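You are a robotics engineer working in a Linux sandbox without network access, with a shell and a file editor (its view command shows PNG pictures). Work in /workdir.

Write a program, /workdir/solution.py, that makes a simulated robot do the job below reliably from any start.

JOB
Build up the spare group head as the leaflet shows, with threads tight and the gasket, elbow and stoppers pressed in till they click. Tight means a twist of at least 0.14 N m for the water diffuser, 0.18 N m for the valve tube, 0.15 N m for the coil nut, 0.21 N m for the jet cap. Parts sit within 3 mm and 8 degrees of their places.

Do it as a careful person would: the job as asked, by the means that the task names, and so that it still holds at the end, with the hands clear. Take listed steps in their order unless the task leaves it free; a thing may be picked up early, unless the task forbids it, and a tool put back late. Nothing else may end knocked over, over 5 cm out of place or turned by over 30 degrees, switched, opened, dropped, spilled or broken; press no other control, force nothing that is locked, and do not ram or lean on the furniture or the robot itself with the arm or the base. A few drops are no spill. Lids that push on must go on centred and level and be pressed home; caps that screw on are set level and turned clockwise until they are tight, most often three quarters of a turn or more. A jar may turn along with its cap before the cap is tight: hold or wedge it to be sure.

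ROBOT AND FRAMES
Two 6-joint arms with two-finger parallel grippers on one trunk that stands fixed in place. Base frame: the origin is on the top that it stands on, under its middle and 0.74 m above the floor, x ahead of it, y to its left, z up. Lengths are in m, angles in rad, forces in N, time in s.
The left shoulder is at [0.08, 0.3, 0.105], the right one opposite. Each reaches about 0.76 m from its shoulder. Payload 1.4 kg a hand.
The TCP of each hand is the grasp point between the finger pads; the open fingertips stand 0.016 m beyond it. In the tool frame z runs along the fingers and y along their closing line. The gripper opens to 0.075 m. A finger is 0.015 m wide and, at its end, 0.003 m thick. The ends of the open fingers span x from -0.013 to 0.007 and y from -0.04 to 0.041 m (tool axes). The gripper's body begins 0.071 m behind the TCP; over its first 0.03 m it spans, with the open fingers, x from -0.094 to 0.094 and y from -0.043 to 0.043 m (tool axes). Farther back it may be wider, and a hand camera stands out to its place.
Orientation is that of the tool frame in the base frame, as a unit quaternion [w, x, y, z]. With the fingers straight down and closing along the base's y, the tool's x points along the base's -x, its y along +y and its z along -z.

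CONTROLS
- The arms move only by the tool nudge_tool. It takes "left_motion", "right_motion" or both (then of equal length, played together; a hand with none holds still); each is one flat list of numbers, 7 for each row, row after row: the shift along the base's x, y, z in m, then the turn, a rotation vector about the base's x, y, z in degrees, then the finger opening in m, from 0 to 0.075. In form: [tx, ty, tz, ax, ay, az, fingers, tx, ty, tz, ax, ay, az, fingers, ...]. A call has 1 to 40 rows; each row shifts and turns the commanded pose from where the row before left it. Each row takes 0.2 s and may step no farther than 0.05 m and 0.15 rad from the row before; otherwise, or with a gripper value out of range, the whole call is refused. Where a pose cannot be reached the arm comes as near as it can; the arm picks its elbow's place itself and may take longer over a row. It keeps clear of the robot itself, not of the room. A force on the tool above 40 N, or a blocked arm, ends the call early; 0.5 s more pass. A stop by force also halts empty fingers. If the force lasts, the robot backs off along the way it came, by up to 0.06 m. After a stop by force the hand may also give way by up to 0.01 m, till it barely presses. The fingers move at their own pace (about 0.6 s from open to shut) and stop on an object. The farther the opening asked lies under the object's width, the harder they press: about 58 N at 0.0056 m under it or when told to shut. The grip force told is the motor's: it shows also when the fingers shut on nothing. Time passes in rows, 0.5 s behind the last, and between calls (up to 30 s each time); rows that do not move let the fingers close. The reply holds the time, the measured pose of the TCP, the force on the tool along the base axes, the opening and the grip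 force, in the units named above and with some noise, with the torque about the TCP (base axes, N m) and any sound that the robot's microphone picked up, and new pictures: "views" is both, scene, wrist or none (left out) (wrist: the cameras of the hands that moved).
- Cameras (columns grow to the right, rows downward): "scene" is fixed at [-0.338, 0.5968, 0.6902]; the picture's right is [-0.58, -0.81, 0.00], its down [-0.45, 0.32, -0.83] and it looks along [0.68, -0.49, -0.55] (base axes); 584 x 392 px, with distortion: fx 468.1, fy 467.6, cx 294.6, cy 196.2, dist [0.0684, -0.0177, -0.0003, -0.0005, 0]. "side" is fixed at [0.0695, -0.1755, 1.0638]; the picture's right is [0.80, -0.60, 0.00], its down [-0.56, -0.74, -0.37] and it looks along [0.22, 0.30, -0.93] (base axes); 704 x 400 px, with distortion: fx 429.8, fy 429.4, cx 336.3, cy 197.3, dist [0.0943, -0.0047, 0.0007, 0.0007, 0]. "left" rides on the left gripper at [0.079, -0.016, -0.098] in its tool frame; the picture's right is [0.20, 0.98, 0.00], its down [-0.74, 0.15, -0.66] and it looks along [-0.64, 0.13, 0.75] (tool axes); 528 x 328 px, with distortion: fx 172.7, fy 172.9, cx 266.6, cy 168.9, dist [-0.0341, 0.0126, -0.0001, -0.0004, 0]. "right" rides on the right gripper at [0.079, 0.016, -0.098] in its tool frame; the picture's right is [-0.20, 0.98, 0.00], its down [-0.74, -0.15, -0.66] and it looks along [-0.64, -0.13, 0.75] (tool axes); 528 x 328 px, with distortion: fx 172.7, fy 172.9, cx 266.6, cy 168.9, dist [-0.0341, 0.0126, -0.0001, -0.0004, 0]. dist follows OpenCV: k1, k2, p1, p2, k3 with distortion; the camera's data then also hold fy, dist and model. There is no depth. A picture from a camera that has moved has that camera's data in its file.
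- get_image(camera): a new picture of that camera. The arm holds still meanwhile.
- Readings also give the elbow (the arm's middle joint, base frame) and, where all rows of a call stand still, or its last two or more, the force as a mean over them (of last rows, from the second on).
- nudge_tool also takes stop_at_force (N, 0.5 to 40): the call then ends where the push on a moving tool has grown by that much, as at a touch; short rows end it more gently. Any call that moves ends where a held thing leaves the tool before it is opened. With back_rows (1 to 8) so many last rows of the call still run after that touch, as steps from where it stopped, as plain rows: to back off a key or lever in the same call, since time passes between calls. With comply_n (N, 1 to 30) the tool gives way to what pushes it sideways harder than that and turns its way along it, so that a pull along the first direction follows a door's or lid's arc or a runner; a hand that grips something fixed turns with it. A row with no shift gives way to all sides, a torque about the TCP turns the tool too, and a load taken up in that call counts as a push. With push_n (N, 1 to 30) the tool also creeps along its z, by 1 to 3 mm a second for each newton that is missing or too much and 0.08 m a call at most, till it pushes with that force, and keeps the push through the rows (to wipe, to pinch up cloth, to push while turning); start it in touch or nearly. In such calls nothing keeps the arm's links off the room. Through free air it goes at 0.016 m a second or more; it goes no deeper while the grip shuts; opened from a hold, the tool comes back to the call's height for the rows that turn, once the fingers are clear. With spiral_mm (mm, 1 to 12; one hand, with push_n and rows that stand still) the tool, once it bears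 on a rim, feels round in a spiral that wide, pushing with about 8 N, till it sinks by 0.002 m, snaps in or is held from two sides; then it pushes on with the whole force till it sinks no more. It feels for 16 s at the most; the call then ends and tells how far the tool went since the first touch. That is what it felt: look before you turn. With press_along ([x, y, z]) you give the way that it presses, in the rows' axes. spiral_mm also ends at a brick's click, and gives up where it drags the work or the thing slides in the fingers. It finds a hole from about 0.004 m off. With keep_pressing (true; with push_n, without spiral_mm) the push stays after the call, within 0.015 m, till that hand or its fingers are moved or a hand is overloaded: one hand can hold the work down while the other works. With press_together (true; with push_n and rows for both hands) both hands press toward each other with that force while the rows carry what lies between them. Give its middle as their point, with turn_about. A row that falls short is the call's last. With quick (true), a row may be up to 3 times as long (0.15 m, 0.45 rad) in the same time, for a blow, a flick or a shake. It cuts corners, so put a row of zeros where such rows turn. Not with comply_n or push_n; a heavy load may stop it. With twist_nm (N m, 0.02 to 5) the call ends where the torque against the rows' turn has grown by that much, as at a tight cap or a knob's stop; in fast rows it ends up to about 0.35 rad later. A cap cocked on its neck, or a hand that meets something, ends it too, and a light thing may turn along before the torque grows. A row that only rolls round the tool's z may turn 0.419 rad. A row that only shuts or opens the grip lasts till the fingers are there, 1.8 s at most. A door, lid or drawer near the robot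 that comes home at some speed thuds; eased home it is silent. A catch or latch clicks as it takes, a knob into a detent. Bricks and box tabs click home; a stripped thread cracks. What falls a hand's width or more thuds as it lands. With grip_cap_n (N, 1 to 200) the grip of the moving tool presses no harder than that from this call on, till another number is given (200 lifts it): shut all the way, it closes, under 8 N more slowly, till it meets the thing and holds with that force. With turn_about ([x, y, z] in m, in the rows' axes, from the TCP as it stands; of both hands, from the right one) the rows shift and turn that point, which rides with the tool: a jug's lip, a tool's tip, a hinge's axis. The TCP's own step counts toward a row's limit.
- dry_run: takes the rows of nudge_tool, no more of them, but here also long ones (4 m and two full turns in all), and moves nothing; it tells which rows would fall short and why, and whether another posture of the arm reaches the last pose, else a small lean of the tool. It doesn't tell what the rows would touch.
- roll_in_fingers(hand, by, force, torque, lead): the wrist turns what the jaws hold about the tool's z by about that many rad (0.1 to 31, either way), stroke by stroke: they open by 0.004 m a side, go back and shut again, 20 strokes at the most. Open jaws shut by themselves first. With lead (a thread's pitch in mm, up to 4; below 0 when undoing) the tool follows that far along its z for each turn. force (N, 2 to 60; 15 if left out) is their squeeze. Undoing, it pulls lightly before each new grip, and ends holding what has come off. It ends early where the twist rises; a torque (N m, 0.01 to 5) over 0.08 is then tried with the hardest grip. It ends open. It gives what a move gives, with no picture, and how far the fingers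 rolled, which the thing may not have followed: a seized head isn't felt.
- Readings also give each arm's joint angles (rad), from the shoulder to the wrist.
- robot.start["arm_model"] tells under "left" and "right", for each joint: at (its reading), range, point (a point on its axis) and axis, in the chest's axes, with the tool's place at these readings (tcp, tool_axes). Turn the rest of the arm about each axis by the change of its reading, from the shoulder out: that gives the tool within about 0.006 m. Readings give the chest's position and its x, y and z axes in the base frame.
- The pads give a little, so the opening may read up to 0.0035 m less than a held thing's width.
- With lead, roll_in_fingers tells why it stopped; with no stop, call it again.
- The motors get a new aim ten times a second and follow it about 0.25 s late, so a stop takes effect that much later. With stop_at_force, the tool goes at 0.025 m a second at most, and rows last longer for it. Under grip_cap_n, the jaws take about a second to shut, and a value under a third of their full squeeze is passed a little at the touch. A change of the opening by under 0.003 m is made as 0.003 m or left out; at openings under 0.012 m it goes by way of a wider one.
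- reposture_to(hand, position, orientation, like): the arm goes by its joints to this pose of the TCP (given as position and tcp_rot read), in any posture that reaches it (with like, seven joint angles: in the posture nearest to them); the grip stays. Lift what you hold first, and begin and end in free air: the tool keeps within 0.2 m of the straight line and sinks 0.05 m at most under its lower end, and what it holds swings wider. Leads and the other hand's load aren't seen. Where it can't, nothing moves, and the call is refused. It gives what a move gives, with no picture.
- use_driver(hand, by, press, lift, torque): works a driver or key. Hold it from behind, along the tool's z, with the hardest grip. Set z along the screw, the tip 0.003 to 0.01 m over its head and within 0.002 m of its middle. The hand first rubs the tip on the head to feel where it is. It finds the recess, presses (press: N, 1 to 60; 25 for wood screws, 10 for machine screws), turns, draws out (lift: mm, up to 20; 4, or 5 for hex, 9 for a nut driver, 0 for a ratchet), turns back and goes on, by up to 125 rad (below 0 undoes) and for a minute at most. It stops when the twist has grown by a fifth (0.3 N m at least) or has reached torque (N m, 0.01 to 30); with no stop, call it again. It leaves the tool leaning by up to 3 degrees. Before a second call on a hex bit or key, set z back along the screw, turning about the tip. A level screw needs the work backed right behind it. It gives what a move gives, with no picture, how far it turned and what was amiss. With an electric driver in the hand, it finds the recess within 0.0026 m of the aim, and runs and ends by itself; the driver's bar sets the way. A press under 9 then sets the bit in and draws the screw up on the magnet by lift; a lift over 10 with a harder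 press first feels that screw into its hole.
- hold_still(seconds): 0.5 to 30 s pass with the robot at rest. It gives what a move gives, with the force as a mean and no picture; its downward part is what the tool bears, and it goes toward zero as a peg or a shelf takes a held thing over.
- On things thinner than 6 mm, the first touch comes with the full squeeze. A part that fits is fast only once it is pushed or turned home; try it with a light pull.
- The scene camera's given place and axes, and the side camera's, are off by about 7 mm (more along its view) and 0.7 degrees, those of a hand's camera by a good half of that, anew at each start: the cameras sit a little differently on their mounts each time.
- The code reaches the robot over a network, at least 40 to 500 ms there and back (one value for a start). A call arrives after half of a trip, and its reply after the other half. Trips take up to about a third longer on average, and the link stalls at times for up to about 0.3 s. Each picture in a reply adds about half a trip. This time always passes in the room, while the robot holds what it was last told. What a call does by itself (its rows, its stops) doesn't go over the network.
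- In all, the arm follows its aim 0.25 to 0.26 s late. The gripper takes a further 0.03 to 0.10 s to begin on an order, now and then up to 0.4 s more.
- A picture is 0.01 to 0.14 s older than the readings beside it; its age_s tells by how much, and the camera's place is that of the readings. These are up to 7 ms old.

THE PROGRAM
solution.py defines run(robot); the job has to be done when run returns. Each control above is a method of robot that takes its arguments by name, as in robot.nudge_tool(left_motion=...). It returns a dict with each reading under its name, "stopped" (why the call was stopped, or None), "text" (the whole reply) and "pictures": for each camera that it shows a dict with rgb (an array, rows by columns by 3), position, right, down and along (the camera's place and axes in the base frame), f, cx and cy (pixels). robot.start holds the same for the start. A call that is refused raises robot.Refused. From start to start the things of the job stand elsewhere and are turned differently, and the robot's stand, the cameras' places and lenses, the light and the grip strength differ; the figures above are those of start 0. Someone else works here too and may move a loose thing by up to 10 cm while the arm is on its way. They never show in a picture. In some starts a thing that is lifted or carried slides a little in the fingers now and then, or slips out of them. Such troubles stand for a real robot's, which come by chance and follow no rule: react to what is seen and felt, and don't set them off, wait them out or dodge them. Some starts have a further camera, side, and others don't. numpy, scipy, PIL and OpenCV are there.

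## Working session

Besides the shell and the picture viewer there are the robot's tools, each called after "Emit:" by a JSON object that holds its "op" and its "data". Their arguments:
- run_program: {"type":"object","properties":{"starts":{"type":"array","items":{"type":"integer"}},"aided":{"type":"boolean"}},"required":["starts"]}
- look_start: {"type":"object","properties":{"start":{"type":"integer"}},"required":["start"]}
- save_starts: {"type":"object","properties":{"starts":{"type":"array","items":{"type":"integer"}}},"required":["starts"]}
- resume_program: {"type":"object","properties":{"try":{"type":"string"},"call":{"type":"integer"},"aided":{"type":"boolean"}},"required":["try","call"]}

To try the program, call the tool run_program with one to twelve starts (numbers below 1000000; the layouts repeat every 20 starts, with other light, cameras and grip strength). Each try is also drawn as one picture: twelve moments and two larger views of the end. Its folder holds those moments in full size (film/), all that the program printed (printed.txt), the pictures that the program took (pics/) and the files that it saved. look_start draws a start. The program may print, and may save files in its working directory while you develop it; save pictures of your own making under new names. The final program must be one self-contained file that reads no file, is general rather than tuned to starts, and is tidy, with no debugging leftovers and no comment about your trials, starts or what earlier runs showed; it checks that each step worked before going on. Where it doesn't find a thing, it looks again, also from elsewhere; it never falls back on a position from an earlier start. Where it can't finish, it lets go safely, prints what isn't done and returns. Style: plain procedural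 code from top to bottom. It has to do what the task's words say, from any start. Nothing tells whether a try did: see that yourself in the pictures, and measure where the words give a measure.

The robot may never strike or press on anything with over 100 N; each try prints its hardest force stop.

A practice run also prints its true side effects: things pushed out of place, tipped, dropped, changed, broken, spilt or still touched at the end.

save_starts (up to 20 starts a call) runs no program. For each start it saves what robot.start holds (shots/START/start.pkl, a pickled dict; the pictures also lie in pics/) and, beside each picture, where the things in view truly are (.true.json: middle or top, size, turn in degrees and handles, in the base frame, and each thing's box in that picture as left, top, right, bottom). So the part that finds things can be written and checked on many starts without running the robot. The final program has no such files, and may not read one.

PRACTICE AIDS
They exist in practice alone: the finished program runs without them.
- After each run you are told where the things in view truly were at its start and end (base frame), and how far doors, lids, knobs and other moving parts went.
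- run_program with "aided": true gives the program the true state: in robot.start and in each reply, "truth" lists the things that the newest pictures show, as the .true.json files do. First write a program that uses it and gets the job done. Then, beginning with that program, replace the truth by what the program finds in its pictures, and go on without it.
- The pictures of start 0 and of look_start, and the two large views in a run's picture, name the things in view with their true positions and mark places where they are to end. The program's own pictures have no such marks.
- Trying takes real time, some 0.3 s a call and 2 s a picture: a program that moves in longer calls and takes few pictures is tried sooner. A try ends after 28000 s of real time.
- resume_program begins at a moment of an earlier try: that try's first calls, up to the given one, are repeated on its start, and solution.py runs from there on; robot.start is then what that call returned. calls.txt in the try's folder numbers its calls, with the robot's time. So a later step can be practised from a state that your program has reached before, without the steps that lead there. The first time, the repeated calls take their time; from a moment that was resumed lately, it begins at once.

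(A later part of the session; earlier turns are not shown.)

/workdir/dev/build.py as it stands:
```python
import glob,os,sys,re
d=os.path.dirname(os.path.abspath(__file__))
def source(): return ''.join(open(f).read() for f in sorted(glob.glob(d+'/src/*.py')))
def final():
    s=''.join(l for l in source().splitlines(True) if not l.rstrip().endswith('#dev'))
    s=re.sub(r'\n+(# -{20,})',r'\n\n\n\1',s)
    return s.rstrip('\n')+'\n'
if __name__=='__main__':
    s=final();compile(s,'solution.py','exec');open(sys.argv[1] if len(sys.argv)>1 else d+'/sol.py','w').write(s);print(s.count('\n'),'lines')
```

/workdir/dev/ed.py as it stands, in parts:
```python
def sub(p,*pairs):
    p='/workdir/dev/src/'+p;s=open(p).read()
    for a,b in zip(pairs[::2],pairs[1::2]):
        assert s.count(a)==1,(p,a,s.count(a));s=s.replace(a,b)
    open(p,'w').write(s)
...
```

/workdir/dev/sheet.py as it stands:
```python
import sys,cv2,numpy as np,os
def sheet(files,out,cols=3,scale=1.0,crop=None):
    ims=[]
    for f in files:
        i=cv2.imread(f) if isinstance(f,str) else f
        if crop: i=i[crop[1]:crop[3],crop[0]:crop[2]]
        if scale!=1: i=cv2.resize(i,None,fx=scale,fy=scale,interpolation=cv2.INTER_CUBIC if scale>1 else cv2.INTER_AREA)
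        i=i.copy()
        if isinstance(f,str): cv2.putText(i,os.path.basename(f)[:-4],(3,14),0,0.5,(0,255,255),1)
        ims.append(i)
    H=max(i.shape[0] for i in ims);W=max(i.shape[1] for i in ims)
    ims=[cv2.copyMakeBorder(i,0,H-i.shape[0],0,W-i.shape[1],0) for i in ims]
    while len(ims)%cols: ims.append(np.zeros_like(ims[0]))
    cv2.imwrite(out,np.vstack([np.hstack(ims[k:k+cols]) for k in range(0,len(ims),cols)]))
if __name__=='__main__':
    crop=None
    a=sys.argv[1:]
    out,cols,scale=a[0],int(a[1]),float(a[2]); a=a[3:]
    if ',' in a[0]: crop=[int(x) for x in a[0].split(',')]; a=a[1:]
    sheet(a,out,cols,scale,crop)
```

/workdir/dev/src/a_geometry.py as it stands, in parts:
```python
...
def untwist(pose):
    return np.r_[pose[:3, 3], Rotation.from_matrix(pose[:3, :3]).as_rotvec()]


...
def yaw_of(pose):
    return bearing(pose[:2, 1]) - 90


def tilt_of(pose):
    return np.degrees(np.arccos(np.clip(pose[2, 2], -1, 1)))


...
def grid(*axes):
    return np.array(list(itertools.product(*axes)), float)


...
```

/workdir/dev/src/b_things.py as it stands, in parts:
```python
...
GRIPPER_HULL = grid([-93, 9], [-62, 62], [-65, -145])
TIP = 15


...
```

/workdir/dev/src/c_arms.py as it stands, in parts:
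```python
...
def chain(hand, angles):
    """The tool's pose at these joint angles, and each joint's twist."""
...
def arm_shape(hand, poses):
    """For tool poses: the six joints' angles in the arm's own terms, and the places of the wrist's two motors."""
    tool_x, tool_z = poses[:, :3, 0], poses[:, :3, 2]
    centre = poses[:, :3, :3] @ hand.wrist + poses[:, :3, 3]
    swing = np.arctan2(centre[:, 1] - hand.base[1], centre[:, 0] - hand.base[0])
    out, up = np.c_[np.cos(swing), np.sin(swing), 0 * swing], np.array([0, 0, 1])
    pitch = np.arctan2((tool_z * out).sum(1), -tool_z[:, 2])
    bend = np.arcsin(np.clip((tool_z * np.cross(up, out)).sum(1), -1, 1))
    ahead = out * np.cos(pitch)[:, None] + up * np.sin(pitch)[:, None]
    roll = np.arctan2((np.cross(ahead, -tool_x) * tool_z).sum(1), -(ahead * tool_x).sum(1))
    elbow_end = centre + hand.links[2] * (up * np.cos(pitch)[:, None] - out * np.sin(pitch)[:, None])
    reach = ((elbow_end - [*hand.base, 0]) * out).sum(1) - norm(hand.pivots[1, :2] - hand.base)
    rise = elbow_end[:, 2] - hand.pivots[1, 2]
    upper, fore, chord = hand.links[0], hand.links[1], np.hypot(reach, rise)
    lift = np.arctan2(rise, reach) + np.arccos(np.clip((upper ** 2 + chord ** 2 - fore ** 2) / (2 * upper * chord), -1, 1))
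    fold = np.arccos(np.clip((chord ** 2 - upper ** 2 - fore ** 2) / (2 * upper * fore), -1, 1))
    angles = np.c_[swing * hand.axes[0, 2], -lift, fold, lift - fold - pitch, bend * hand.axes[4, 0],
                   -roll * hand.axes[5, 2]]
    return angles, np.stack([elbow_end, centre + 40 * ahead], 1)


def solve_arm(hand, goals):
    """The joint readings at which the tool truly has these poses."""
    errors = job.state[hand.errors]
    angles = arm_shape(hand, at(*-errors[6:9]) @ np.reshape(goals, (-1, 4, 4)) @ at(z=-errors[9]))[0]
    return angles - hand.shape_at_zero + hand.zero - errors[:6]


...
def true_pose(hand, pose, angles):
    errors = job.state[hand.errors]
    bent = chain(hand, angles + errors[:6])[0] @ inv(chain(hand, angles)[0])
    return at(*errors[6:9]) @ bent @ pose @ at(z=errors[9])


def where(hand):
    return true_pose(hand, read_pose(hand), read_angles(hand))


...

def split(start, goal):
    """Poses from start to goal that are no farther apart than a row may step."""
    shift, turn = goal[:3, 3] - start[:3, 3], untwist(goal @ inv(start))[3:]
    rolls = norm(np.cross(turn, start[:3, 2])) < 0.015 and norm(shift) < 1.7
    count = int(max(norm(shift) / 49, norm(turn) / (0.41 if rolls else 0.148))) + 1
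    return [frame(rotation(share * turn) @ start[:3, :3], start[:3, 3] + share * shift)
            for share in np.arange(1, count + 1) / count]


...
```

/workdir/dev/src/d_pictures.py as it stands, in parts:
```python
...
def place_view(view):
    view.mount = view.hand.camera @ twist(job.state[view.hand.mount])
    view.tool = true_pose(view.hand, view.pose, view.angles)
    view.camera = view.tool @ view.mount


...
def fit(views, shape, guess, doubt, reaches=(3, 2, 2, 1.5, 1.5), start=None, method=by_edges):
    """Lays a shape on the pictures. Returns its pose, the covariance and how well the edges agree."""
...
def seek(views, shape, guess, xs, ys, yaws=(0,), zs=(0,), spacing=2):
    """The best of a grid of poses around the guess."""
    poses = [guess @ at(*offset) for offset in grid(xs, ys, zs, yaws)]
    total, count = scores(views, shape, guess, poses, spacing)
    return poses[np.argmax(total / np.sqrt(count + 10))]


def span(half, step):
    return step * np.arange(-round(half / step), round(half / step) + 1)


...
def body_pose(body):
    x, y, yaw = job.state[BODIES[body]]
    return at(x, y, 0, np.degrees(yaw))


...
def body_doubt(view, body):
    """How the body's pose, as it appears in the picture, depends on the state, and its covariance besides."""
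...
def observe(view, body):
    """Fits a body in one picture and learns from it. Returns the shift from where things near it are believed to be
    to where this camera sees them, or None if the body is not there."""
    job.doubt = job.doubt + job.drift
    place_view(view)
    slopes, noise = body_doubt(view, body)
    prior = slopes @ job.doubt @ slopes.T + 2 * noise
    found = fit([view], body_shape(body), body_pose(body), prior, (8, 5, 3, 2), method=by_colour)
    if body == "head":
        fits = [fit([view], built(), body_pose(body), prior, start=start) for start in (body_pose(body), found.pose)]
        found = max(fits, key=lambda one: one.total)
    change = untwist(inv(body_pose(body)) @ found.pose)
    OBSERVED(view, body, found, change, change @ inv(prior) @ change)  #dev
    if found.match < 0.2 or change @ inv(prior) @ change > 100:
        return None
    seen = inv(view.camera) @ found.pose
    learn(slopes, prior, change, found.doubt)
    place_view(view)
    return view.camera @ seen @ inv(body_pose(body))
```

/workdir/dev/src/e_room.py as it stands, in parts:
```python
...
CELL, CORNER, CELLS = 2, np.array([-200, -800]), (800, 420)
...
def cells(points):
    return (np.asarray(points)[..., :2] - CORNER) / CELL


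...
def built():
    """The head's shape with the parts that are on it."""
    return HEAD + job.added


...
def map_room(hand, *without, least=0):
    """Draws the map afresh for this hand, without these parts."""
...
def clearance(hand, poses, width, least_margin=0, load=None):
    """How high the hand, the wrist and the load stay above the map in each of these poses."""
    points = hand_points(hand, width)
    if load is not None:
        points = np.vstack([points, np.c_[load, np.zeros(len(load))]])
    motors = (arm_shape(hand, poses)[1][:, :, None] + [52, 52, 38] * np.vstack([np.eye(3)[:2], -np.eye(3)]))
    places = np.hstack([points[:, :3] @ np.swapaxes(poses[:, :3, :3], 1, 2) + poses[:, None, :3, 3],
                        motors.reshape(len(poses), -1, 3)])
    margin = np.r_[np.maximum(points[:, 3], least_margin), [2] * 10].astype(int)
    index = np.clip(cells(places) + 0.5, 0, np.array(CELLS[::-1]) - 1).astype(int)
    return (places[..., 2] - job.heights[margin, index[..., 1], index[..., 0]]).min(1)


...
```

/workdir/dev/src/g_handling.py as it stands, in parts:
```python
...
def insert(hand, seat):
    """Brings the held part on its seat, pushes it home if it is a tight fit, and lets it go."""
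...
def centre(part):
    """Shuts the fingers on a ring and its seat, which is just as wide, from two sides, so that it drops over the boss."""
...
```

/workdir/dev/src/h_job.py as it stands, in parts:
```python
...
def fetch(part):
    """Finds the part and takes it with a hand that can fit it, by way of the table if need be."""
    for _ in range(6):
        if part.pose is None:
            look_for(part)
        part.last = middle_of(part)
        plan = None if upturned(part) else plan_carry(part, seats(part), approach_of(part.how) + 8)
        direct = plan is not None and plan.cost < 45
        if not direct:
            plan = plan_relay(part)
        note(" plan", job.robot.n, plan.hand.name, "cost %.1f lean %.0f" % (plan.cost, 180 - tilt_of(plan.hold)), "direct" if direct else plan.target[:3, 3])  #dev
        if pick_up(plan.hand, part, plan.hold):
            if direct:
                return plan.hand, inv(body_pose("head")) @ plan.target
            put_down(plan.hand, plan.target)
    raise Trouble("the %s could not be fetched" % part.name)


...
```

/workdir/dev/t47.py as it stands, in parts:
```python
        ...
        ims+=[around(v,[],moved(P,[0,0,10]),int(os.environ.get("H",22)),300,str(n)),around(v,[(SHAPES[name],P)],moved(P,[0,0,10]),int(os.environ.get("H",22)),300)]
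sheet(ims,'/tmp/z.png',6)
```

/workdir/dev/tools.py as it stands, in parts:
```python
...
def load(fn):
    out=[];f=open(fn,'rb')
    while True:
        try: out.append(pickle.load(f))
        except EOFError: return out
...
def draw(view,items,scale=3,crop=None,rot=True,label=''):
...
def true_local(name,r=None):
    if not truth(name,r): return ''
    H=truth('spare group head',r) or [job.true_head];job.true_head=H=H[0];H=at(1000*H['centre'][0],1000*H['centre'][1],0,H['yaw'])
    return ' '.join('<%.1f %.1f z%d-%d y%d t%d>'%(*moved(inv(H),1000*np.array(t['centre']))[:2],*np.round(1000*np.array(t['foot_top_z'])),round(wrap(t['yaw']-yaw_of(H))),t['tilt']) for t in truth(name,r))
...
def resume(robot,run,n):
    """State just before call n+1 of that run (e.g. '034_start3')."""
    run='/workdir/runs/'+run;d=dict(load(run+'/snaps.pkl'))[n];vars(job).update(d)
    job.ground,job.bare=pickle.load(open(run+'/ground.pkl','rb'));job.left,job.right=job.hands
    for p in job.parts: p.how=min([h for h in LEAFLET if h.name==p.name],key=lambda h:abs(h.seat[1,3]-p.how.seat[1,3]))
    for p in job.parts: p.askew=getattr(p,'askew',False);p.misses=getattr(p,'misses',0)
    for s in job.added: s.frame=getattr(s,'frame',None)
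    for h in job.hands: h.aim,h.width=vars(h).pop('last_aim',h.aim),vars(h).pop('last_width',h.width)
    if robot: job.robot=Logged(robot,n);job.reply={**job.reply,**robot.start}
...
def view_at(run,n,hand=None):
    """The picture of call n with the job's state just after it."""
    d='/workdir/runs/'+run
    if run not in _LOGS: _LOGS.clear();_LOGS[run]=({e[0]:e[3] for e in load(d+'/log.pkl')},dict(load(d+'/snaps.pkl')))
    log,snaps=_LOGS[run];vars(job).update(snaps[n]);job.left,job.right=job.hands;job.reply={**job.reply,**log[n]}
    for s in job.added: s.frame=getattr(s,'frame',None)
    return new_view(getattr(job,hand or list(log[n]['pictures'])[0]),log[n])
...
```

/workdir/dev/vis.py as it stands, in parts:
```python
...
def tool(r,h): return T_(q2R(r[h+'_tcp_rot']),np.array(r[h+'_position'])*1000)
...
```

```bash
cd /workdir; grep -h -B3 -A2 "leant" runs/046_start36/notes.txt | cut -c1-260 | head -40; for r in 034_start0 034_start2 039_start0 040_start0; do echo == $r; grep -h "leant" runs/$r/notes.txt | cut -c1-250 | head -4; done; cat dev/lg.py; ls runs/046_start36 runs/046_start36/film
```

```text
   obs right tray m0.71 n131 [0.6 0.6 1.  0.5 0.4 0.3] chi 10
  pick m0.16 n79 err [-0.8 -3.4  1.1] yaw -90 tilt 89.9/90
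  low 227 [ 0.   0.1 19.9] lag -0.2 [ 0.1 -1.5  0.5] <-69.1 228.4 z-1-13 y6 t90>
  #228 nudge_tool: the right forearm leant on something, up to 4 N
  low 228 [ 1.3  0.6 17.1] lag 1.0 [ 0.5 -0.2  1.4] <-69.1 228.4 z-1-13 y6 t90>
  #229 nudge_tool: the right forearm leant on something, up to 7 N
  low 229 [ 0.8  1.  16.8] lag 4.7 [1.  0.7 0.6] <-69.1 228.4 z-1-13 y6 t90>
  #230 nudge_tool: the right forearm leant on something, up to 10 N
  low 230 [ 0.4  1.4 15. ] lag 7.0 [-0.1  0.3  0.9] <-69.1 228.4 z-1-13 y6 t90>
  #231 nudge_tool: the right forearm leant on something, up to 13 N
  low 231 [ 0.4  1.4 14.8] lag 10.7 [-0.6  1.   1.5] <-69.1 228.4 z-1-13 y6 t90>
  #232 nudge_tool: the right forearm leant on something, up to 11 N
  feel m0.22 n98 err [-4.8 -1.4  5.9] yaw -89 tilt 89.9/90
  #233 nudge_tool: the right forearm leant on something, up to 10 N
  #234 nudge_tool: the right forearm leant on something, up to 6 N
  low 236 [ 0.1  1.  12.2] lag -0.8 [-0.3  0.7  0.3] <-69.1 228.4 z-1-13 y6 t90>
  low 237 [-0.   1.   9.3] lag 0.2 [-0.1 -0.1 -0.2] <-69.1 228.4 z-1-13 y6 t90>
  #238 nudge_tool: the right forearm leant on something, up to 6 N
  low 238 [0.4 1.4 8.1] lag 3.1 [-0.4 -0.3  1.9] <-69.1 228.4 z-1-13 y6 t90>
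  #239 nudge_tool: the right forearm leant on something, up to 9 N
  low 239 [0.5 1.2 7.9] lag 6.9 [ 0.2 -0.9  1.2] <-69.1 228.4 z-1-13 y6 t90>
  #240 nudge_tool: the right forearm leant on something, up to 12 N
  low 240 [0.6 1.2 7.3] lag 10.3 [-0.3  0.   2.2] <-69.1 228.4 z-1-13 y6 t90>
  #241 nudge_tool: the right forearm leant on something, up to 10 N
  feel m0.21 n97 err [-6.1 -0.9  3.3] yaw -91 tilt 89.9/90
  #242 nudge_tool: the right forearm leant on something, up to 11 N
  gripped 242 10.0 33.2 [-3.5  3.4  0.2]
  low m0.17 n63 err [-2.9 -1.8  3.3] yaw -94 tilt 89.9/90
  #243 nudge_tool: the right forearm leant on something, up to 9 N
  shut [0. 0.]:0.18 m0.18 n63 err [-3.  -1.1  4.2] yaw -91 tilt 90.8/91
  held [0. 0.]:0.18 m0.18 n63 err [-3.  -1.1  4.2] yaw -91 tilt 90.8/91
== 034_start0
  #478 nudge_tool: the left forearm leant on something, up to 4 N
  #495 nudge_tool: the left forearm leant on something, up to 5 N
  #508 nudge_tool: the left forearm leant on something, up to 5 N
  #522 nudge_tool: the left forearm leant on something, up to 4 N
== 034_start2
  #599 nudge_tool: the right forearm leant on something, up to 5 N
  #600 nudge_tool: the right forearm leant on something, up to 5 N
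== 039_start0
  #252 nudge_tool: the right forearm leant on something, up to 4 N
  #259 nudge_tool: the right forearm leant on something, up to 5 N
  #262 nudge_tool: the right forearm leant on something, up to 5 N | stopped in row 1 (right hand): the force on the tool passed its limit at 40 N (the readings are from after the stop); the commanded pose is now the measured one
  #282 nudge_tool: the right forearm leant on something, up to 4 N
== 040_start0
  #233 nudge_tool: the right forearm leant on something, up to 5 N
  #235 nudge_tool: the right forearm leant on something, up to 4 N
  #236 nudge_tool: the right forearm leant on something, up to 6 N
  #237 nudge_tool: the right forearm leant on something, up to 5 N
import sys; sys.path.insert(0,'/workdir/dev')
from tools import *
run=glob.glob('/workdir/runs/'+sys.argv[1]+'*')[0] if '_' not in sys.argv[1] else '/workdir/runs/%03d_start%s'%(int(sys.argv[1].split('_')[0]),sys.argv[1].split('_')[1])
h=sys.argv[2];a,b=int(sys.argv[3]),int(sys.argv[4]);names=sys.argv[5:]
offline(pickle.load(open('/workdir/shots/0/start.pkl','rb')));last=None
for n,nm,kw,r in load(run+'/log.pkl'):
    job.reply={**job.reply,**r}
    if truth('spare group head'): job.true_head=truth('spare group head')[0]
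    if a<=n<=b:
        t=' '.join(true_local(x) for x in names)
        if os.environ.get('CH'):
            if t!=last: print(n,t)
            last=t;continue
        m=np.reshape(kw.get(h+'_motion',np.zeros(7)),(-1,7))
        print(n,'%.1f'%r['clock'],len(m),(1000*m[:,:3].sum(0)).round(1),'w%.0f'%(1000*m[-1,6]),'->',(1000*np.array(r[h+'_position'])).round(1),np.array(r[h+'_wrist_force']),'%.1f'%(1000*r[h+'_width']),*([np.degrees(read_angles(getattr(job,h))).round()] if os.environ.get('J') else []),t,extra_text(r)[:200])
runs/046_start36:
calls.txt
dbg_087_water_diffuser.png
dbg_123_shower_cup.png
dbg_159_blue_gasket.png
dbg_265_flow_jet.png
dbg_296_jet_strainer.png
dbg_343_copper_ring.png
dbg_399_jet_cap.png
dbg_461_valve_seal.png
dbg_484_valve_plunger.png
dbg_545_valve_tube.png
dbg_580_solenoid_coil.png
dbg_611_coil_washer.png
dbg_699_coil_nut.png
dbg_733_drain_elbow.png
dbg_758_red_stopper.png
dbg_788_red_stopper.png
film
film.png
ground.pkl
log.pkl
notes.txt
pics
printed.txt
snaps.pkl
solution.py

runs/046_start36/film:
00_0s.png
01_38s.png
02_119s.png
03_173s.png
04_272s.png
05_383s.png
06_588s.png
07_806s.png
08_993s.png
09_1170s.png
10_1438s.png
11_1626s.png
```

```bash
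cd /workdir; J=1 python dev/lg.py 046_36 right 226 232; for s in "034_0 left 478 478" "034_2 right 599 599" "039_0 right 252 252" "040_0 right 235 235"; do J=1 python dev/lg.py $s; done; ls runs/046_start36/pics | sed -n 1,400p | grep -E "^(22|23|24)"; python -c "
import pickle;s=pickle.load(open('shots/0/start.pkl','rb'));m=s['arm_model']['right']
import numpy as np
for k in m: print(k,np.round(m[k],3).tolist())"
```

```text
226 552.4 1 [-0.5 -0.2 -0.5] w22 -> [ 158.4 -159.3   28.4] [ 1.2 -1.   0.9] 21.8 [ 56.  25. 112.  76.  92.   1.]  
227 553.6 2 [ 0.4  1.2 -4. ] w22 -> [ 158.7 -158.2   25.3] [ 0.1 -1.5  0.5] 21.8 [ 56.  26. 112.  76.  92.   1.]  
228 554.9 2 [ 0.1  0.1 -4. ] w22 -> [ 160.  -157.7   22.5] [ 0.5 -0.2  1.4] 21.8 [ 56.  26. 112.  75.  92.   1.]  the right forearm leant on something, up to 4 N
229 556.0 2 [-1.2 -0.4 -4. ] w22 -> [ 159.5 -157.3   22.2] [1.  0.7 0.6] 21.8 [ 56.  26. 112.  75.  91.   2.]  the right forearm leant on something, up to 7 N
230 557.2 2 [-0.7 -0.8 -4. ] w22 -> [ 159.1 -156.8   20.5] [-0.1  0.3  0.9] 21.8 [ 56.  26. 113.  74.  91.   2.]  the right forearm leant on something, up to 10 N
231 558.5 2 [-0.3 -1.3 -4. ] w22 -> [ 159.1 -156.8   20.2] [-0.6  1.   1.5] 21.8 [ 56.  26. 113.  74.  91.   1.]  the right forearm leant on something, up to 13 N
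232 559.6 2 [0. 0. 0.] w22 -> [ 159.1 -156.8   20.2] [-0.6  0.1  1. ] 21.8 [ 56.  26. 113.  74.  91.   1.]  the right forearm leant on something, up to 11 N
478 744.9 2 [-0.5  0.  -4. ] w40 -> [352.8 -28.1  22.1] [ 0.4 -0.7 -0.2] 40.1 [45. 50. 56. 73. 90. 32.]  the left forearm leant on something, up to 4 N
599 1004.5 1 [-2.  -0.6 -2. ] w28 -> [ 352.2 -164.5   32.6] [-1.1 -0.1  0.4] 27.8 [ 22.  18. 104.  52.  90.  21.]  the right forearm leant on something, up to 5 N
252 412.6 2 [-0.6 -0.3 -4. ] w42 -> [354.2 -19.4  21.8] [-1.3 -1.1  0.7] 41.4 [43. 43. 69. 67. 91.  3.]  the right forearm leant on something, up to 4 N
235 394.5 3 [-2.5 -2.7 -4. ] w0 -> [351.6 -20.9  18.1] [1.4 1.  0.3] 28.6 [44. 41. 73. 64. 91. -1.]  the right forearm leant on something, up to 4 N
226_right.json
226_right.png
227_right.json
227_right.png
228_right.json
228_right.png
229_right.json
229_right.png
231_right.json
231_right.png
232_right.json
232_right.png
233_right.json
233_right.png
234_right.json
234_right.png
235_right.json
235_right.png
237_right.json
237_right.png
238_right.json
238_right.png
242_right.json
242_right.png
243_right.json
243_right.png
245_right.json
245_right.png
246_right.json
246_right.png
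247_right.json
247_right.png
248_right.json
248_right.png
249_right.json
249_right.png
at [0.002, 0.441, 0.0, 1.268, 1.44, 1.563, 0.003]
range [[-2.583, 3.019], [-1.536, 2.059], [0.0, 0.0], [0.035, 3.054], [-1.536, 1.536], [0.035, 3.107], [-2.059, 2.059]]
point [[0.06, -0.3, -0.041], [0.08, -0.3, 0.0], [0.08, -0.3, 0.0], [0.193, -0.3, 0.239], [0.444, -0.299, 0.264], [0.482, -0.299, 0.19], [0.443, -0.299, 0.155]]
axis [[0.0, 0.0, 1.0], [-0.002, 1.0, 0.0], [0.0, 0.0, 0.0], [-0.002, 1.0, 0.0], [-0.002, 1.0, 0.0], [-1.0, -0.002, 0.008], [-0.008, 0.008, -1.0]]Traceback (most recent call last):
  File "<string>", line 4, in <module>
    for k in m: print(k,np.round(m[k],3).tolist())
                        ~~~~~~~~^^^^^^^^
    return _wrapfunc(a, 'round', decimals=decimals, out=out)
    return _wrapit(obj, method, *args, **kwds)
    result = getattr(arr, method)(*args, **kwds)
numpy._core._exceptions._UFuncOutputCastingError: Cannot cast ufunc 'multiply' output from dtype('float64') to dtype('bool') with casting rule 'same_kind'
```

```bash
cd /workdir; cat > dev/t52.py <<'E'
import sys,glob,re,collections
R=collections.defaultdict(list)
for f in sorted(sum([glob.glob('/workdir/runs/%s_start*/notes.txt'%r) for r in sys.argv[1:]],[])):
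    cur=None;hue=None
    for l in open(f):
        if l.startswith('STEP'): cur=re.match(r'STEP (\D+)',l).group(1).strip()
        if l.startswith('  hue'): hue=float(re.findall(r'[\d.]+',l)[0])
        if l.startswith('  inspect'):
            m=[float(x) for x in re.findall(r'-?\d+\.\d*',l.split(']')[0])]
            R[cur].append('%s:%.2f/%s'%(f.split('start')[1].split('/')[0],max(m[:6]),hue))
for k,v in R.items(): print(k,' '.join(v))
E
python dev/t52.py 045 046; grep -n -A45 "STEP flow jet" runs/046_start39/notes.txt | grep -v obs | cut -c1-200 | head -10;  awk '/STEP flow jet/,/STEP jet strainer/' runs/046_start39/notes.txt | tail -32 | cut -c1-180
```

```text
shower cup 10:0.51/0.77 11:0.44/0.77 12:0.47/0.78 13:0.45/0.71 14:0.43/0.74 6:0.42/0.75 35:0.49/0.77 36:0.47/0.77 37:0.50/0.79 38:0.41/0.76 39:0.43/0.77 43:0.45/0.75
flow jet 10:0.10/0.04 10:0.14/0.57 11:0.22/0.29 12:0.21/0.03 13:0.14/0.55 13:0.16/0.79 14:0.20/0.79 14:0.20/0.81 6:0.11/0.73 6:0.14/0.56 35:0.14/0.07 35:0.18/0.62 36:0.04/0.66 36:0.20/0.57 37:0.23/0.51 38:0.10/0.27 38:0.19/0.7 39:0.15/0.03 39:0.13/0.24 43:0.18/0.74 43:0.19/0.87
jet strainer 10:0.25/0.8 11:0.41/0.75 12:0.48/0.7 13:0.23/0.77 14:0.23/0.74 6:0.23/0.78 35:0.22/0.73 36:0.13/0.79 36:0.30/0.9 37:0.22/0.58 38:0.10/0.77 38:0.29/0.89 39:0.35/0.77 43:0.20/0.74 43:0.30/0.9
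copper ring 10:0.34/0.06 11:0.41/0.16 12:0.00/0.0 12:0.33/0.25 12:0.33/0.09 13:0.43/0.28 14:0.35/0.29 6:0.39/0.17 35:0.38/0.21 36:0.35/0.32 37:0.38/0.32 38:0.34/0.33 39:0.34/0.43 43:0.32/0.43
valve seal 10:0.59/0.71 11:0.54/0.67 12:0.57/0.72 13:0.58/0.65 14:0.54/0.68 6:0.59/0.66 35:0.51/0.63 36:0.66/0.69 37:0.49/0.68 38:0.53/0.71 43:0.55/0.68
valve plunger 10:0.06/0.79 10:0.15/0.91 11:0.21/0.77 12:0.25/0.78 13:0.17/0.78 13:0.22/0.89 14:0.19/0.78 14:0.15/0.86 6:0.13/0.69 6:0.22/0.84 35:0.12/0.8 35:0.21/0.85 36:0.17/0.78 36:0.25/0.88 37:0.20/0.75 38:0.20/0.79 38:0.19/0.91 43:0.17/0.77 43:0.13/0.89
solenoid coil 10:0.49/0.5 11:0.48/0.67 12:0.46/0.57 13:0.48/0.47 14:0.50/0.53 6:0.46/0.65 35:0.43/0.67 36:0.43/0.73 38:0.46/0.49 43:0.45/0.55
coil washer 10:0.55/0.75 11:0.59/0.69 12:0.60/0.71 13:0.55/0.59 14:0.55/0.69 6:0.54/0.49 35:0.56/0.71 36:0.56/0.6 38:0.55/0.67 43:0.61/0.48
jet cap 12:0.00/0.0 12:0.17/0.44
coil nut 43:0.00/0.0 43:0.17/0.56
99:STEP flow jet 143 clock 297.8 18:13:18
100- plan 143 right cost 30.5 lean 60 direct
102-  pick m0.27 n78 err [-15.4  -3.5  -0.5] yaw -95 tilt 90.0/90
103-  low 149 [ 0.9  1.2 21.1] lag 1.1 [ 0.2 -0.1 -0.2] <-194.7 306.5 z3-20 y25 t90>
104-  low 150 [ 0.5  0.9 16.4] lag 0.4 [1.1 0.7 0.8] <-194.7 306.5 z3-20 y25 t90>
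105-  low 151 [-0.6  0.1 13.6] lag 1.5 [1.1 1.4 2.2] <-194.7 306.5 z3-20 y25 t90>
106-  low 152 [-0.2 -1.2 13.2] lag 5.1 [-0.6  1.1  3.9] <-195.2 307.4 z4-20 y25 t90>
107-  low 153 [-0.2 -1.1 12.9] lag 8.7 [0.6 1.8 6.9] <-195.2 307.4 z4-20 y25 t90>
108-  feel m0.27 n96 err [-15.1  -4.5   2.5] yaw -93 tilt 90.0/90
109-  gripped 155 10.2 37.2 [-1.1 -2.1  1.2]
  low 164 [ 0.9  0.3 20.1] lag 4.2 [-0.1 -1.8 -0.4] <68.3 -6.8 z55-78 y34 t4>
  low 165 [-0.8  2.2 20. ] lag 8.1 [ 0.3 -2.1 -0.3] <68.8 -7.7 z55-78 y34 t3>
  held up 165 [-0.8  2.2 17. ] lag 8.1 <68.8 -7.7 z55-78 y34 t3>
  held up 166 [ 1.8  4.7 14.2] lag 5.4 <68.3 -12.6 z51-75 y34 t8>
  low 168 [ 1.1  2.2 13.3] lag 5.5 [1.  3.9 0. ] <68.6 -11.3 z47-72 y33 t21>
  held up 168 [ 1.1  2.2 10.3] lag 5.5 <68.6 -11.3 z47-72 y33 t21>
  held up 169 [-0.3  0.8 10. ] lag 5.1 <68.6 -11.3 z47-73 y33 t29>
  low 171 [ 0.2 -2.6 12.6] lag 8.6 [-1.  -4.9  3.6] <66.4 -11.4 z47-73 y32 t35>
  held up 171 [ 1.3 -0.4  9.6] lag 8.6 <66.4 -11.4 z47-73 y32 t35>
  held up 172 [-0.3  5.5  7. ] lag 6.1 <71.5 -14.2 z44-69 y33 t24>
  held up 173 [0.1 4.6 7.3] lag 6.4 <70.2 -13.8 z45-70 y33 t26>
  held up 174 [0.5 4.6 6.8] lag 5.9 <70.7 -14.7 z44-70 y33 t28>
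  held up 175 [1.1 4.3 6.7] lag 5.8 <70.7 -14.7 z44-70 y33 t29>
  held up 176 [0.7 4.4 7. ] lag 6.1 <70.7 -14.7 z44-70 y33 t29>
  held up 177 [0.9 4.7 6.4] lag 5.5 <69.8 -15.2 z44-69 y32 t30>
  low 179 [-3.3 -1.2  7.8] lag 7.8 [-1.1 -2.8  2.5] <76.7 -11.1 z43-68 y34 t32>
  held up 179 [-3.5  4.2  4.8] lag 7.8 <76.7 -11.1 z43-68 y34 t32>
  held up 180 [4.4 5.3 3.9] lag 7.0 <67.8 -17.6 z41-67 y32 t34>
  open 182 <73.4 -38.7 z8-24 y12 t90>
   obs head m0.22 n666 [ 0.3 -1.3 -0.2 -0.  -0.2  0.7] chi 3
  hue [0.03]
  insp 1 m0.15 n0 err [-20.7 -36.7  36. ] yaw -84 tilt 0.0/90
  inspect [ 0.08  0.07  0.07  0.15  0.15  0.08  0.06  0.03  0.06  0.08  0.07  0.09  0.04 -0.02] <73.4 -38.7 z8-24 y12 t90>
   obs head m0.50 n833 [-2.2  1.  -0.2  0.3 -0.  -0.2] chi 5
   obs head m0.44 n747 [-0.9  0.6 -0.5 -0.1 -0.  -0.5] chi 3
  hue [0.24]
  insp 2 m0.13 n0 err [-20.4 -36.9  37. ] yaw -84 tilt 0.0/90
  insp 2 m0.13 n0 err [-20.4 -36.9  37. ] yaw -84 tilt 0.0/90
  inspect [ 0.09  0.06  0.08  0.13  0.13  0.09  0.04  0.02  0.02  0.02  0.01  0.02  0.02 -0.02] <73.4 -38.7 z8-24 y12 t90>
  elsewhere [(array([174., 168.,  14.]), np.float64(0.51)), (array([171., 156.,  31.]), np.float64(0.5))]
DONE flow jet <73.4 -38.7 z8-24 y12 t90>
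STEP jet strainer 186 clock 422.6 18:16:32
```

```bash
cd /workdir; awk '/STEP flow jet/,/STEP jet strainer/' runs/046_start39/notes.txt | sed -n 11,30p | cut -c1-180; awk '/STEP flow jet/,/STEP jet strainer/' runs/046_start36/notes.txt | grep -v "  low " | tail -22 | cut -c1-180; grep -h " plan " runs/04[56]_start*/notes.txt | awk '{print $7}' | sort -n | uniq -c | tr '\n' ' '
```

```text
  gripped 155 10.2 37.2 [-1.1 -2.1  1.2]
  low m0.21 n62 err [-16.3  -3.2   3.1] yaw -87 tilt 89.9/90
  held [ 0. -2.]:0.24 m0.23 n62 err [-15.6  -2.9   3.4] yaw -88 tilt 89.5/90
  held [0. 0.]:0.21 m0.21 n62 err [-9.5 -6.9  4.2] yaw -104 tilt 0.3/3
   obs head m0.22 n675 [ 0.5  0.1  0.5 -0.3 -0.4  0.4] chi 2
  held [2. 0.]:0.22 m0.22 n62 err [-9.8 -5.9  3. ] yaw -104 tilt 0.7/4
   obs head m0.28 n713 [ 0.3  0.4  0.5 -0.2 -0.5  0.4] chi 4
  over 163 <68.6 -5.4 z55-77 y34 t4>
  low 164 [ 0.9  0.3 20.1] lag 4.2 [-0.1 -1.8 -0.4] <68.3 -6.8 z55-78 y34 t4>
  low 165 [-0.8  2.2 20. ] lag 8.1 [ 0.3 -2.1 -0.3] <68.8 -7.7 z55-78 y34 t3>
  held up 165 [-0.8  2.2 17. ] lag 8.1 <68.8 -7.7 z55-78 y34 t3>
  held up 166 [ 1.8  4.7 14.2] lag 5.4 <68.3 -12.6 z51-75 y34 t8>
  low 168 [ 1.1  2.2 13.3] lag 5.5 [1.  3.9 0. ] <68.6 -11.3 z47-72 y33 t21>
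  held up 168 [ 1.1  2.2 10.3] lag 5.5 <68.6 -11.3 z47-72 y33 t21>
  held up 169 [-0.3  0.8 10. ] lag 5.1 <68.6 -11.3 z47-73 y33 t29>
  low 171 [ 0.2 -2.6 12.6] lag 8.6 [-1.  -4.9  3.6] <66.4 -11.4 z47-73 y32 t35>
  held up 171 [ 1.3 -0.4  9.6] lag 8.6 <66.4 -11.4 z47-73 y32 t35>
  held up 172 [-0.3  5.5  7. ] lag 6.1 <71.5 -14.2 z44-69 y33 t24>
  held up 173 [0.1 4.6 7.3] lag 6.4 <70.2 -13.8 z45-70 y33 t26>
  held up 174 [0.5 4.6 6.8] lag 5.9 <70.7 -14.7 z44-70 y33 t28>
  held [-1.5 -0. ]:0.13 m0.13 n63 err [-2.4 -7.6  4.2] yaw -161 tilt 0.1/4
   obs head m0.25 n683 [ 0.2  0.4  0.4 -0.1  0.1 -0.6] chi 1
  over 250 <62.5 -0.9 z51-74 y91 t4>
  held up 253 [ 0.3 -0.2 11.5] lag 6.5 <63.1 -1.7 z48-70 y92 t4>
  held up 256 [-0.1 -0.3  3.7] lag 6.6 <63.9 -1.0 z40-63 y94 t5>
  held up 257 [0.1 1.7 3.9] lag 6.9 <64.5 -1.8 z40-64 y94 t13>
  held up 258 [0.2 1.7 4. ] lag 7.0 <64.5 -1.8 z40-64 y94 t13>
  held up 259 [-0.2  1.8  3.8] lag 6.8 <63.9 -1.0 z40-64 y94 t12>
  open 261 <64.7 -0.4 z40-62 y94 t0>
   obs head m0.22 n617 [ 0.2 -0.2 -0.1  0.2  0.   0.3] chi 1
  hue [0.66]
  insp 15 m0.15 n0 err [-0.3 -7.  15. ] yaw -164 tilt 0.0/0
  inspect [ 0.    0.02  0.02  0.04  0.04  0.04  0.01 -0.02 -0.   -0.06 -0.07 -0.06 -0.01  0.09] <64.7 -0.4 z40-62 y94 t0>
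   obs head m0.50 n812 [ 1.7 -3.3 -0.8  0.1 -0.1 -1.1] chi 14
   obs head m0.44 n758 [ 0.8  0.1  0.   0.1 -0.1 -0.7] chi 4
  hue [0.57]
  insp 2 m0.20 n0 err [ 1.4 -4.8  2. ] yaw -164 tilt 0.0/0
  insp 2 m0.20 n0 err [ 1.4 -4.8  2. ] yaw -164 tilt 0.0/0
  inspect [ 0.1   0.12  0.16  0.19  0.2   0.15  0.1   0.04  0.01 -0.03 -0.05 -0.06 -0.    0.03] <64.7 -0.4 z40-62 y94 t0>
  elsewhere [(array([220., 201.,  11.]), np.float64(0.25)), (array([276., 212.,   6.]), np.float64(0.18))]
DONE flow jet <64.7 -0.4 z40-62 y94 t0>
STEP jet strainer 265 clock 635.8 18:19:13
    114 0      11 5      26 10      11 15      17 20       1 25       4 30       1 35       1 55       4 60       2 90       1 140       1 146 
```

View /workdir/runs/046_start39/pics/158_right.png

```text
The path /workdir/runs/046_start39/pics/158_right.png does not exist. Please provide a valid path.
```

```bash
cd /workdir; ls runs/046_start39/pics | grep -E "^(15|16).*png" | tr '\n' ' '; cat > /tmp/a.py <<'E'
import sys; sys.path.insert(0,'/workdir/dev')
from tools import *
ims=[]
for n in (157,158,159,160):
    try: v=view_at('046_start39',n)
    except Exception as e: print(n,repr(e));continue
    part=job.right.held;print(n,v.tool[:3,3],v.camera[:3,3],yaw_of(v.tool),np.degrees(v.angles))
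    ims.append(draw(v,[(built(),body_pose('head')),(SHAPES[part.name],v.tool@part.grip)],2))
cv2.imwrite('/tmp/z.png',np.vstack(ims[-2:]))
E
python /tmp/a.py
```

```text
150_left.png 157_left.png 157 IndexError('list index out of range')
158 [159.71 112.93  94.6 ] [114.46 -12.46  82.66] 77.33880627189384 [ 76.09  -0.4  128.92 -10.89  87.32   1.32]
159 [158.4  113.6   83.43] [112.7  -11.45  69.66] 77.22739731361648 [ 76.2    0.52 131.61 -15.53  87.32   2.01]
160 IndexError('list index out of range')
```

View /tmp/z.png

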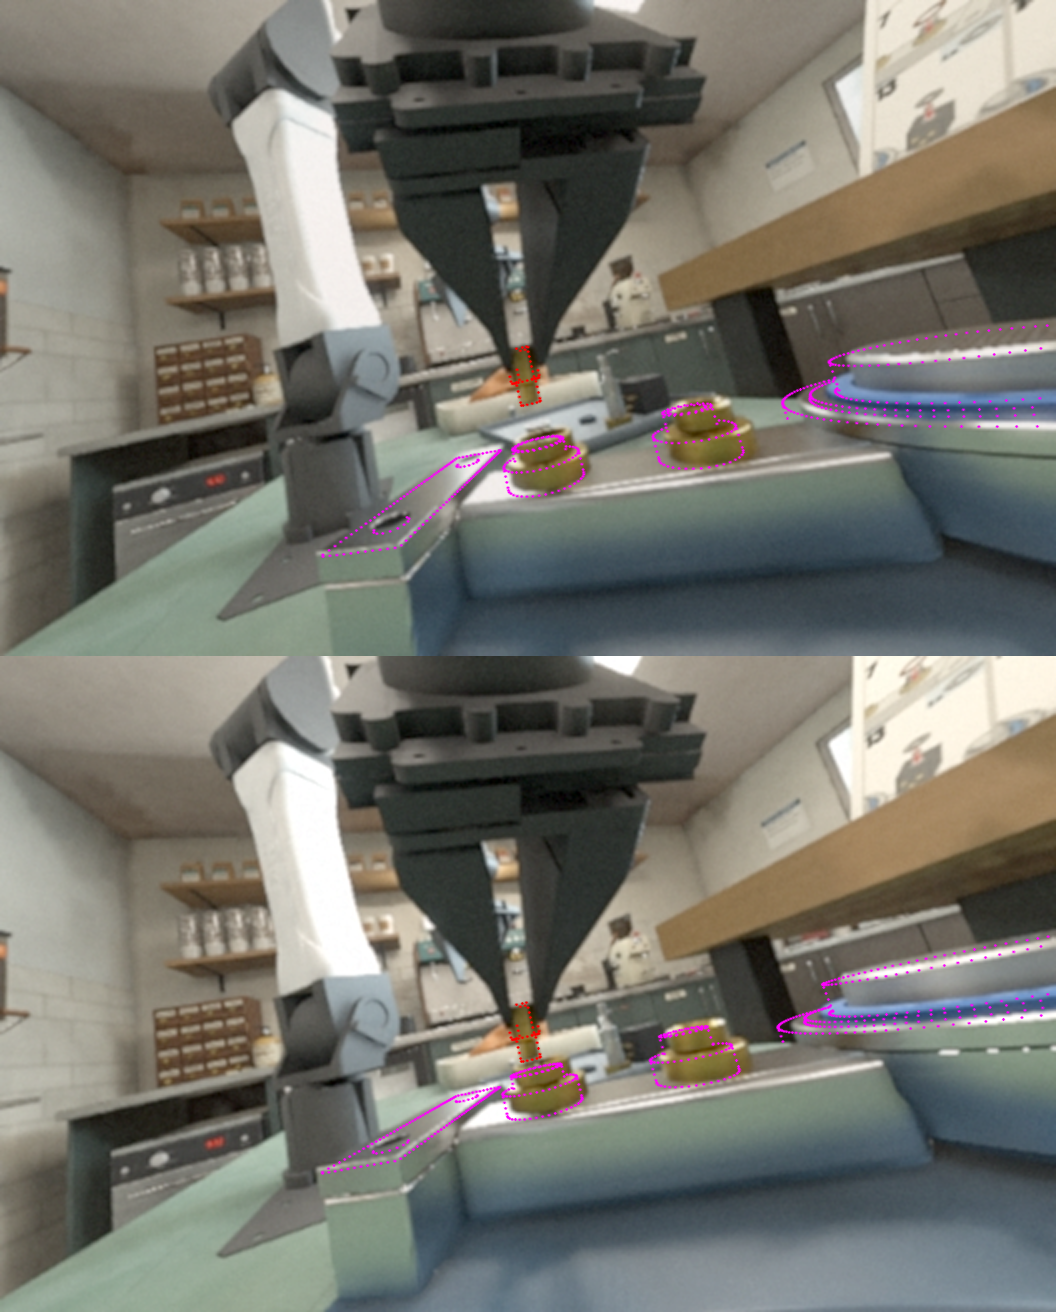

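```bash
cd /workdir; cat > /tmp/a.py <<'E'
import sys; sys.path.insert(0,'/workdir/dev')
from tools import *
ims=[]
for run,ns in (('046_start39',(158,159,183)),('046_start36',(245,246,247,262))):
  for n in ns:
    try: v=view_at(run,n)
    except Exception as e: print(n,repr(e));continue
    part=v.hand.held or job.current
    job.state=dict(load('/workdir/runs/'+run+'/snaps.pkl'))[n-1]['state'];job.doubt=dict(load('/workdir/runs/'+run+'/snaps.pkl'))[n-1]['doubt'];place_view(v)
    v.blockers=[(SHAPES[part.name],v.tool@part.grip)]
    slopes,noise=body_doubt(v,'head');prior=slopes@job.doubt@slopes.T+2*noise;H=body_pose('head')
    print(n,'lean %.0f'%(180-tilt_of(v.tool)),'prior sd',np.sqrt(np.diag(prior))*[1,1,1,57,57,57],true_local(part.name))
    t=time.time();S=seek([v],built(),H,span(8,2),span(8,2),span(1,1),span(4,2),4);print(' seek %.1fs'%(time.time()-t),untwist(inv(H)@S)[:3])
    for nm,pr,st in(('plain',prior,H),('seek',prior,S),('seek wide',4*prior,S)):
        f=fit([v],built(),H,pr,start=st);print('  ',nm,'m%.2f'%f.match,untwist(inv(H)@f.pose)*[1,1,1,57,57,57],'part',(inv(f.pose)@v.tool@part.grip)[:3,3])
E
python /tmp/a.py
```

```text
158 lean 59 prior sd [2.   2.02 1.62 0.46 0.4  0.46] <67.4 -7.3 z66-89 y33 t3>
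 seek 0.1s [-4.  8.  4.]
   plain m0.22 [ 0.47  0.06  0.45 -0.27 -0.39  0.37] part [63.44 -0.68 69.36]
   seek m0.38 [-3.59  6.18  3.29  0.19 -0.32 -0.27] part [67.43 -5.51 66.6 ]
   seek wide m0.38 [-3.63  6.42  3.32  0.29 -0.35 -0.15] part [67.49 -5.79 66.54]
159 lean 59 prior sd [1.3  1.36 1.17 0.42 0.38 0.43] <68.3 -6.8 z55-78 y33 t4>
 seek 0.1s [-2.  6.  2.]
   plain m0.28 [ 0.33  0.4   0.47 -0.19 -0.46  0.38] part [65.47 -1.2  58.02]
   seek m0.36 [-2.68  4.27  2.09 -0.49 -0.22 -0.37] part [68.26 -4.48 56.62]
   seek wide m0.37 [-2.7   4.63  2.12 -0.48 -0.25 -0.29] part [68.31 -4.93 56.56]
183 lean 58 prior sd [1.22 1.29 1.08 0.41 0.37 0.41] <73.4 -38.7 z8-24 y12 t90>
 seek 0.1s [-4.  4.  2.]
   plain m0.22 [ 0.37 -1.16 -0.2   0.11 -0.16  0.63] part [61.1   0.36 70.08]
   seek m0.41 [-3.33  3.9   2.08 -0.31 -0.17 -1.13] part [64.87 -3.25 67.77]
   seek wide m0.41 [-3.34  4.05  2.11 -0.36 -0.16 -1.25] part [64.88 -3.33 67.74]
245 lean 56 prior sd [1.64 1.88 1.42 0.41 0.38 0.42] <66.3 -5.5 z65-88 y90 t4>
 seek 0.1s [-4.  4.  0.]
   plain m0.18 [ 0.01  1.05  0.23  0.14 -0.22 -0.25] part [63.84  0.46 68.98]
   seek m0.26 [-3.53  3.32 -0.03  0.13  0.16 -0.07] part [66.92 -2.03 69.67]
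   seek wide m0.26 [-3.6   3.52 -0.02  0.16  0.09  0.31] part [67.05 -2.65 69.58]
246 lean 55 prior sd [1.32 1.43 1.15 0.4  0.37 0.51] <63.1 -1.7 z55-77 y92 t4>
 seek 0.1s [2. 0. 4.]
   plain m0.25 [ 0.17  0.36  0.36 -0.06  0.07 -0.57] part [63.89  0.62 58.92]
   seek m0.26 [ 1.6   0.53  4.11 -0.09 -0.16 -0.04] part [62.69 -0.16 54.93]
   seek wide m0.26 [ 1.61  0.59  4.13 -0.1  -0.14 -0.09] part [62.67 -0.18 54.92]
247 IndexError('list index out of range')
262 lean 57 prior sd [1.26 1.36 1.09 0.4  0.37 0.45] <64.7 -0.4 z40-62 y94 t0>
 seek 0.1s [-0. -0.  0.]
   plain m0.22 [ 0.23 -0.16 -0.09  0.22  0.05  0.35] part [66.11 -3.48 79.18]
   seek m0.23 [ 0.2  -0.04 -0.15  0.25  0.07  0.78] part [66.08 -4.07 79.28]
   seek wide m0.23 [ 0.16  0.17 -0.13  0.28 -0.03  1.18] part [66.22 -4.69 79.14]
```

```bash
cd /workdir; cp -r dev/src dev/src_old7; cat dev/ed.py; cat > /tmp/e.py <<'E'
import sys; sys.path.insert(0,'/workdir/dev')
from ed import *
sub('b_things.py','TIP = 15\n','''WRIST_HULL = np.vstack([grid([40, 66, 92], [-32, 32], [0]), grid([40, 66, 92], [-16, 16], [28]), grid([-35, 35], [-42, 42], [-74])])
TIP = 15
''')
sub('c_arms.py',"and the places of the wrist's two motors.","and points on the wrist's motors.",
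"""    elbow_end = centre + hand.links[2] * (up * np.cos(pitch)[:, None] - out * np.sin(pitch)[:, None])
""","""    down = np.cross(ahead, np.cross(out, up))
    elbow_end = centre - hand.links[2] * down
""","    return angles, np.stack([elbow_end, centre + 40 * ahead], 1)","    return angles, centre[:, None] + WRIST_HULL @ np.stack([ahead, np.cross(up, out), down], 1)",
"def split(start, goal):",'''def glide(hand, start, goal, pace):
    """True poses from start to goal, with all joints turning evenly."""
    first, last = solve_arm(hand, [start, goal])
    count = int(max(norm((goal - start)[:3, 3]) / pace, np.degrees(norm(last - first)) / min(9, pace / 2))) + 1
    return [true_pose(hand, chain(hand, angles)[0], angles) for angles in np.linspace(first, last, count + 1)[1:-1]] + [goal]


def split(start, goal):''')
sub('e_room.py',"""    motors = (arm_shape(hand, poses)[1][:, :, None] + [52, 52, 38] * np.vstack([np.eye(3)[:2], -np.eye(3)]))
    places = np.hstack([points[:, :3] @ np.swapaxes(poses[:, :3, :3], 1, 2) + poses[:, None, :3, 3],
                        motors.reshape(len(poses), -1, 3)])
    margin = np.r_[np.maximum(points[:, 3], least_margin), [2] * 10].astype(int)
""","""    places = np.hstack([points[:, :3] @ np.swapaxes(poses[:, :3, :3], 1, 2) + poses[:, None, :3, 3], arm_shape(hand, poses)[1]])
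    margin = np.r_[np.maximum(points[:, 3], least_margin), [2] * len(WRIST_HULL)].astype(int)
""")
sub('d_pictures.py',"""        fits = [fit([view], built(), body_pose(body), prior, start=start) for start in (body_pose(body), found.pose)]
""","""        shifted = seek([view], built(), body_pose(body), span(8, 2), span(8, 2), span(1, 1), span(4, 2), 4)
        fits = [fit([view], built(), body_pose(body), prior, start=start) for start in (body_pose(body), found.pose, shifted)]
""")
E
python /tmp/e.py; cat > /tmp/a.py <<'E'
import sys; sys.path.insert(0,'/workdir/dev')
from tools import *
for run,n,h in (('046_start36',227,'right'),('046_start36',228,'right'),('046_start36',238,'right'),('039_start0',252,'right'),('040_start0',235,'right'),('034_start0',478,'left'),('034_start2',599,'right')):
  try:
    resume(None,run,n);log={e[0]:e[3] for e in load('/workdir/runs/'+run+'/log.pkl')};job.reply={**job.reply,**log[n]}
    hand=getattr(job,h);W=where(hand);map_room(hand,job.current);P=arm_shape(hand,W[None])[1][0]
    i=np.round(cells(P)).astype(int);print(run,n,W[:3,3],[(P[:,2]-job.heights[m,i[:,1],i[:,0]]).min().round() for m in(0,1,2)],P[:,0].max().round(),'wall',CORNER[0]+2*np.argmax(job.ground[i[0,1]]>300))
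    a=solve_arm(hand,W)[0];print('   fk',untwist(inv(W)@true_pose(hand,chain(hand,a)[0],a)))
  except Exception as e: print(run,repr(e))
E
python /tmp/a.py
```

```text
def sub(p,*pairs):
    p='/workdir/dev/src/'+p;s=open(p).read()
    for a,b in zip(pairs[::2],pairs[1::2]):
        assert s.count(a)==1,(p,a,s.count(a));s=s.replace(a,b)
    open(p,'w').write(s)
def func(p,name,text):
    """Replaces a top-level function."""
    import re
    p='/workdir/dev/src/'+p;s=open(p).read();m=re.search(r'^def %s\(.*?(?=\n\n\n|\n*\Z)'%name,s,re.S|re.M);assert m,name
    open(p,'w').write(s[:m.start()]+text.strip('\n')+s[m.end():])
046_start36 227 [ 159.96 -163.49   24.36] [np.float64(-0.0), np.float64(-3.0), np.float64(-9.0)] 307.0 wall 464
   fk [-0.    0.01  0.01 -0.   -0.   -0.  ]
046_start36 228 [ 161.25 -163.05   21.55] [np.float64(-3.0), np.float64(-6.0), np.float64(-12.0)] 308.0 wall 464
   fk [-0.    0.01  0.01 -0.   -0.   -0.  ]
046_start36 238 [ 156.19 -160.17   17.47] [np.float64(-6.0), np.float64(-9.0), np.float64(-15.0)] 300.0 wall 464
   fk [-0.    0.01  0.01 -0.   -0.   -0.  ]
039_start0 252 [355.11 -20.56  17.45] [np.float64(-215.0), np.float64(-218.0), np.float64(-252.0)] 478.0 wall 474
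   fk [-0.    0.01 -0.01 -0.   -0.   -0.  ]
040_start0 235 [352.35 -21.95  13.31] [np.float64(135.0), np.float64(-219.0), np.float64(-225.0)] 469.0 wall 474
   fk [-0.    0.01 -0.01 -0.   -0.   -0.  ]
034_start0 478 [354.43 -27.71  17.43] [np.float64(-242.0), np.float64(-245.0), np.float64(-251.0)] 482.0 wall 474
   fk [-0.    0.01 -0.   -0.   -0.    0.  ]
034_start2 599 [ 354.4  -168.31   29.77] [np.float64(-220.0), np.float64(-223.0), np.float64(-229.0)] 479.0 wall 474
   fk [-0.   -0.01 -0.   -0.   -0.   -0.  ]
```

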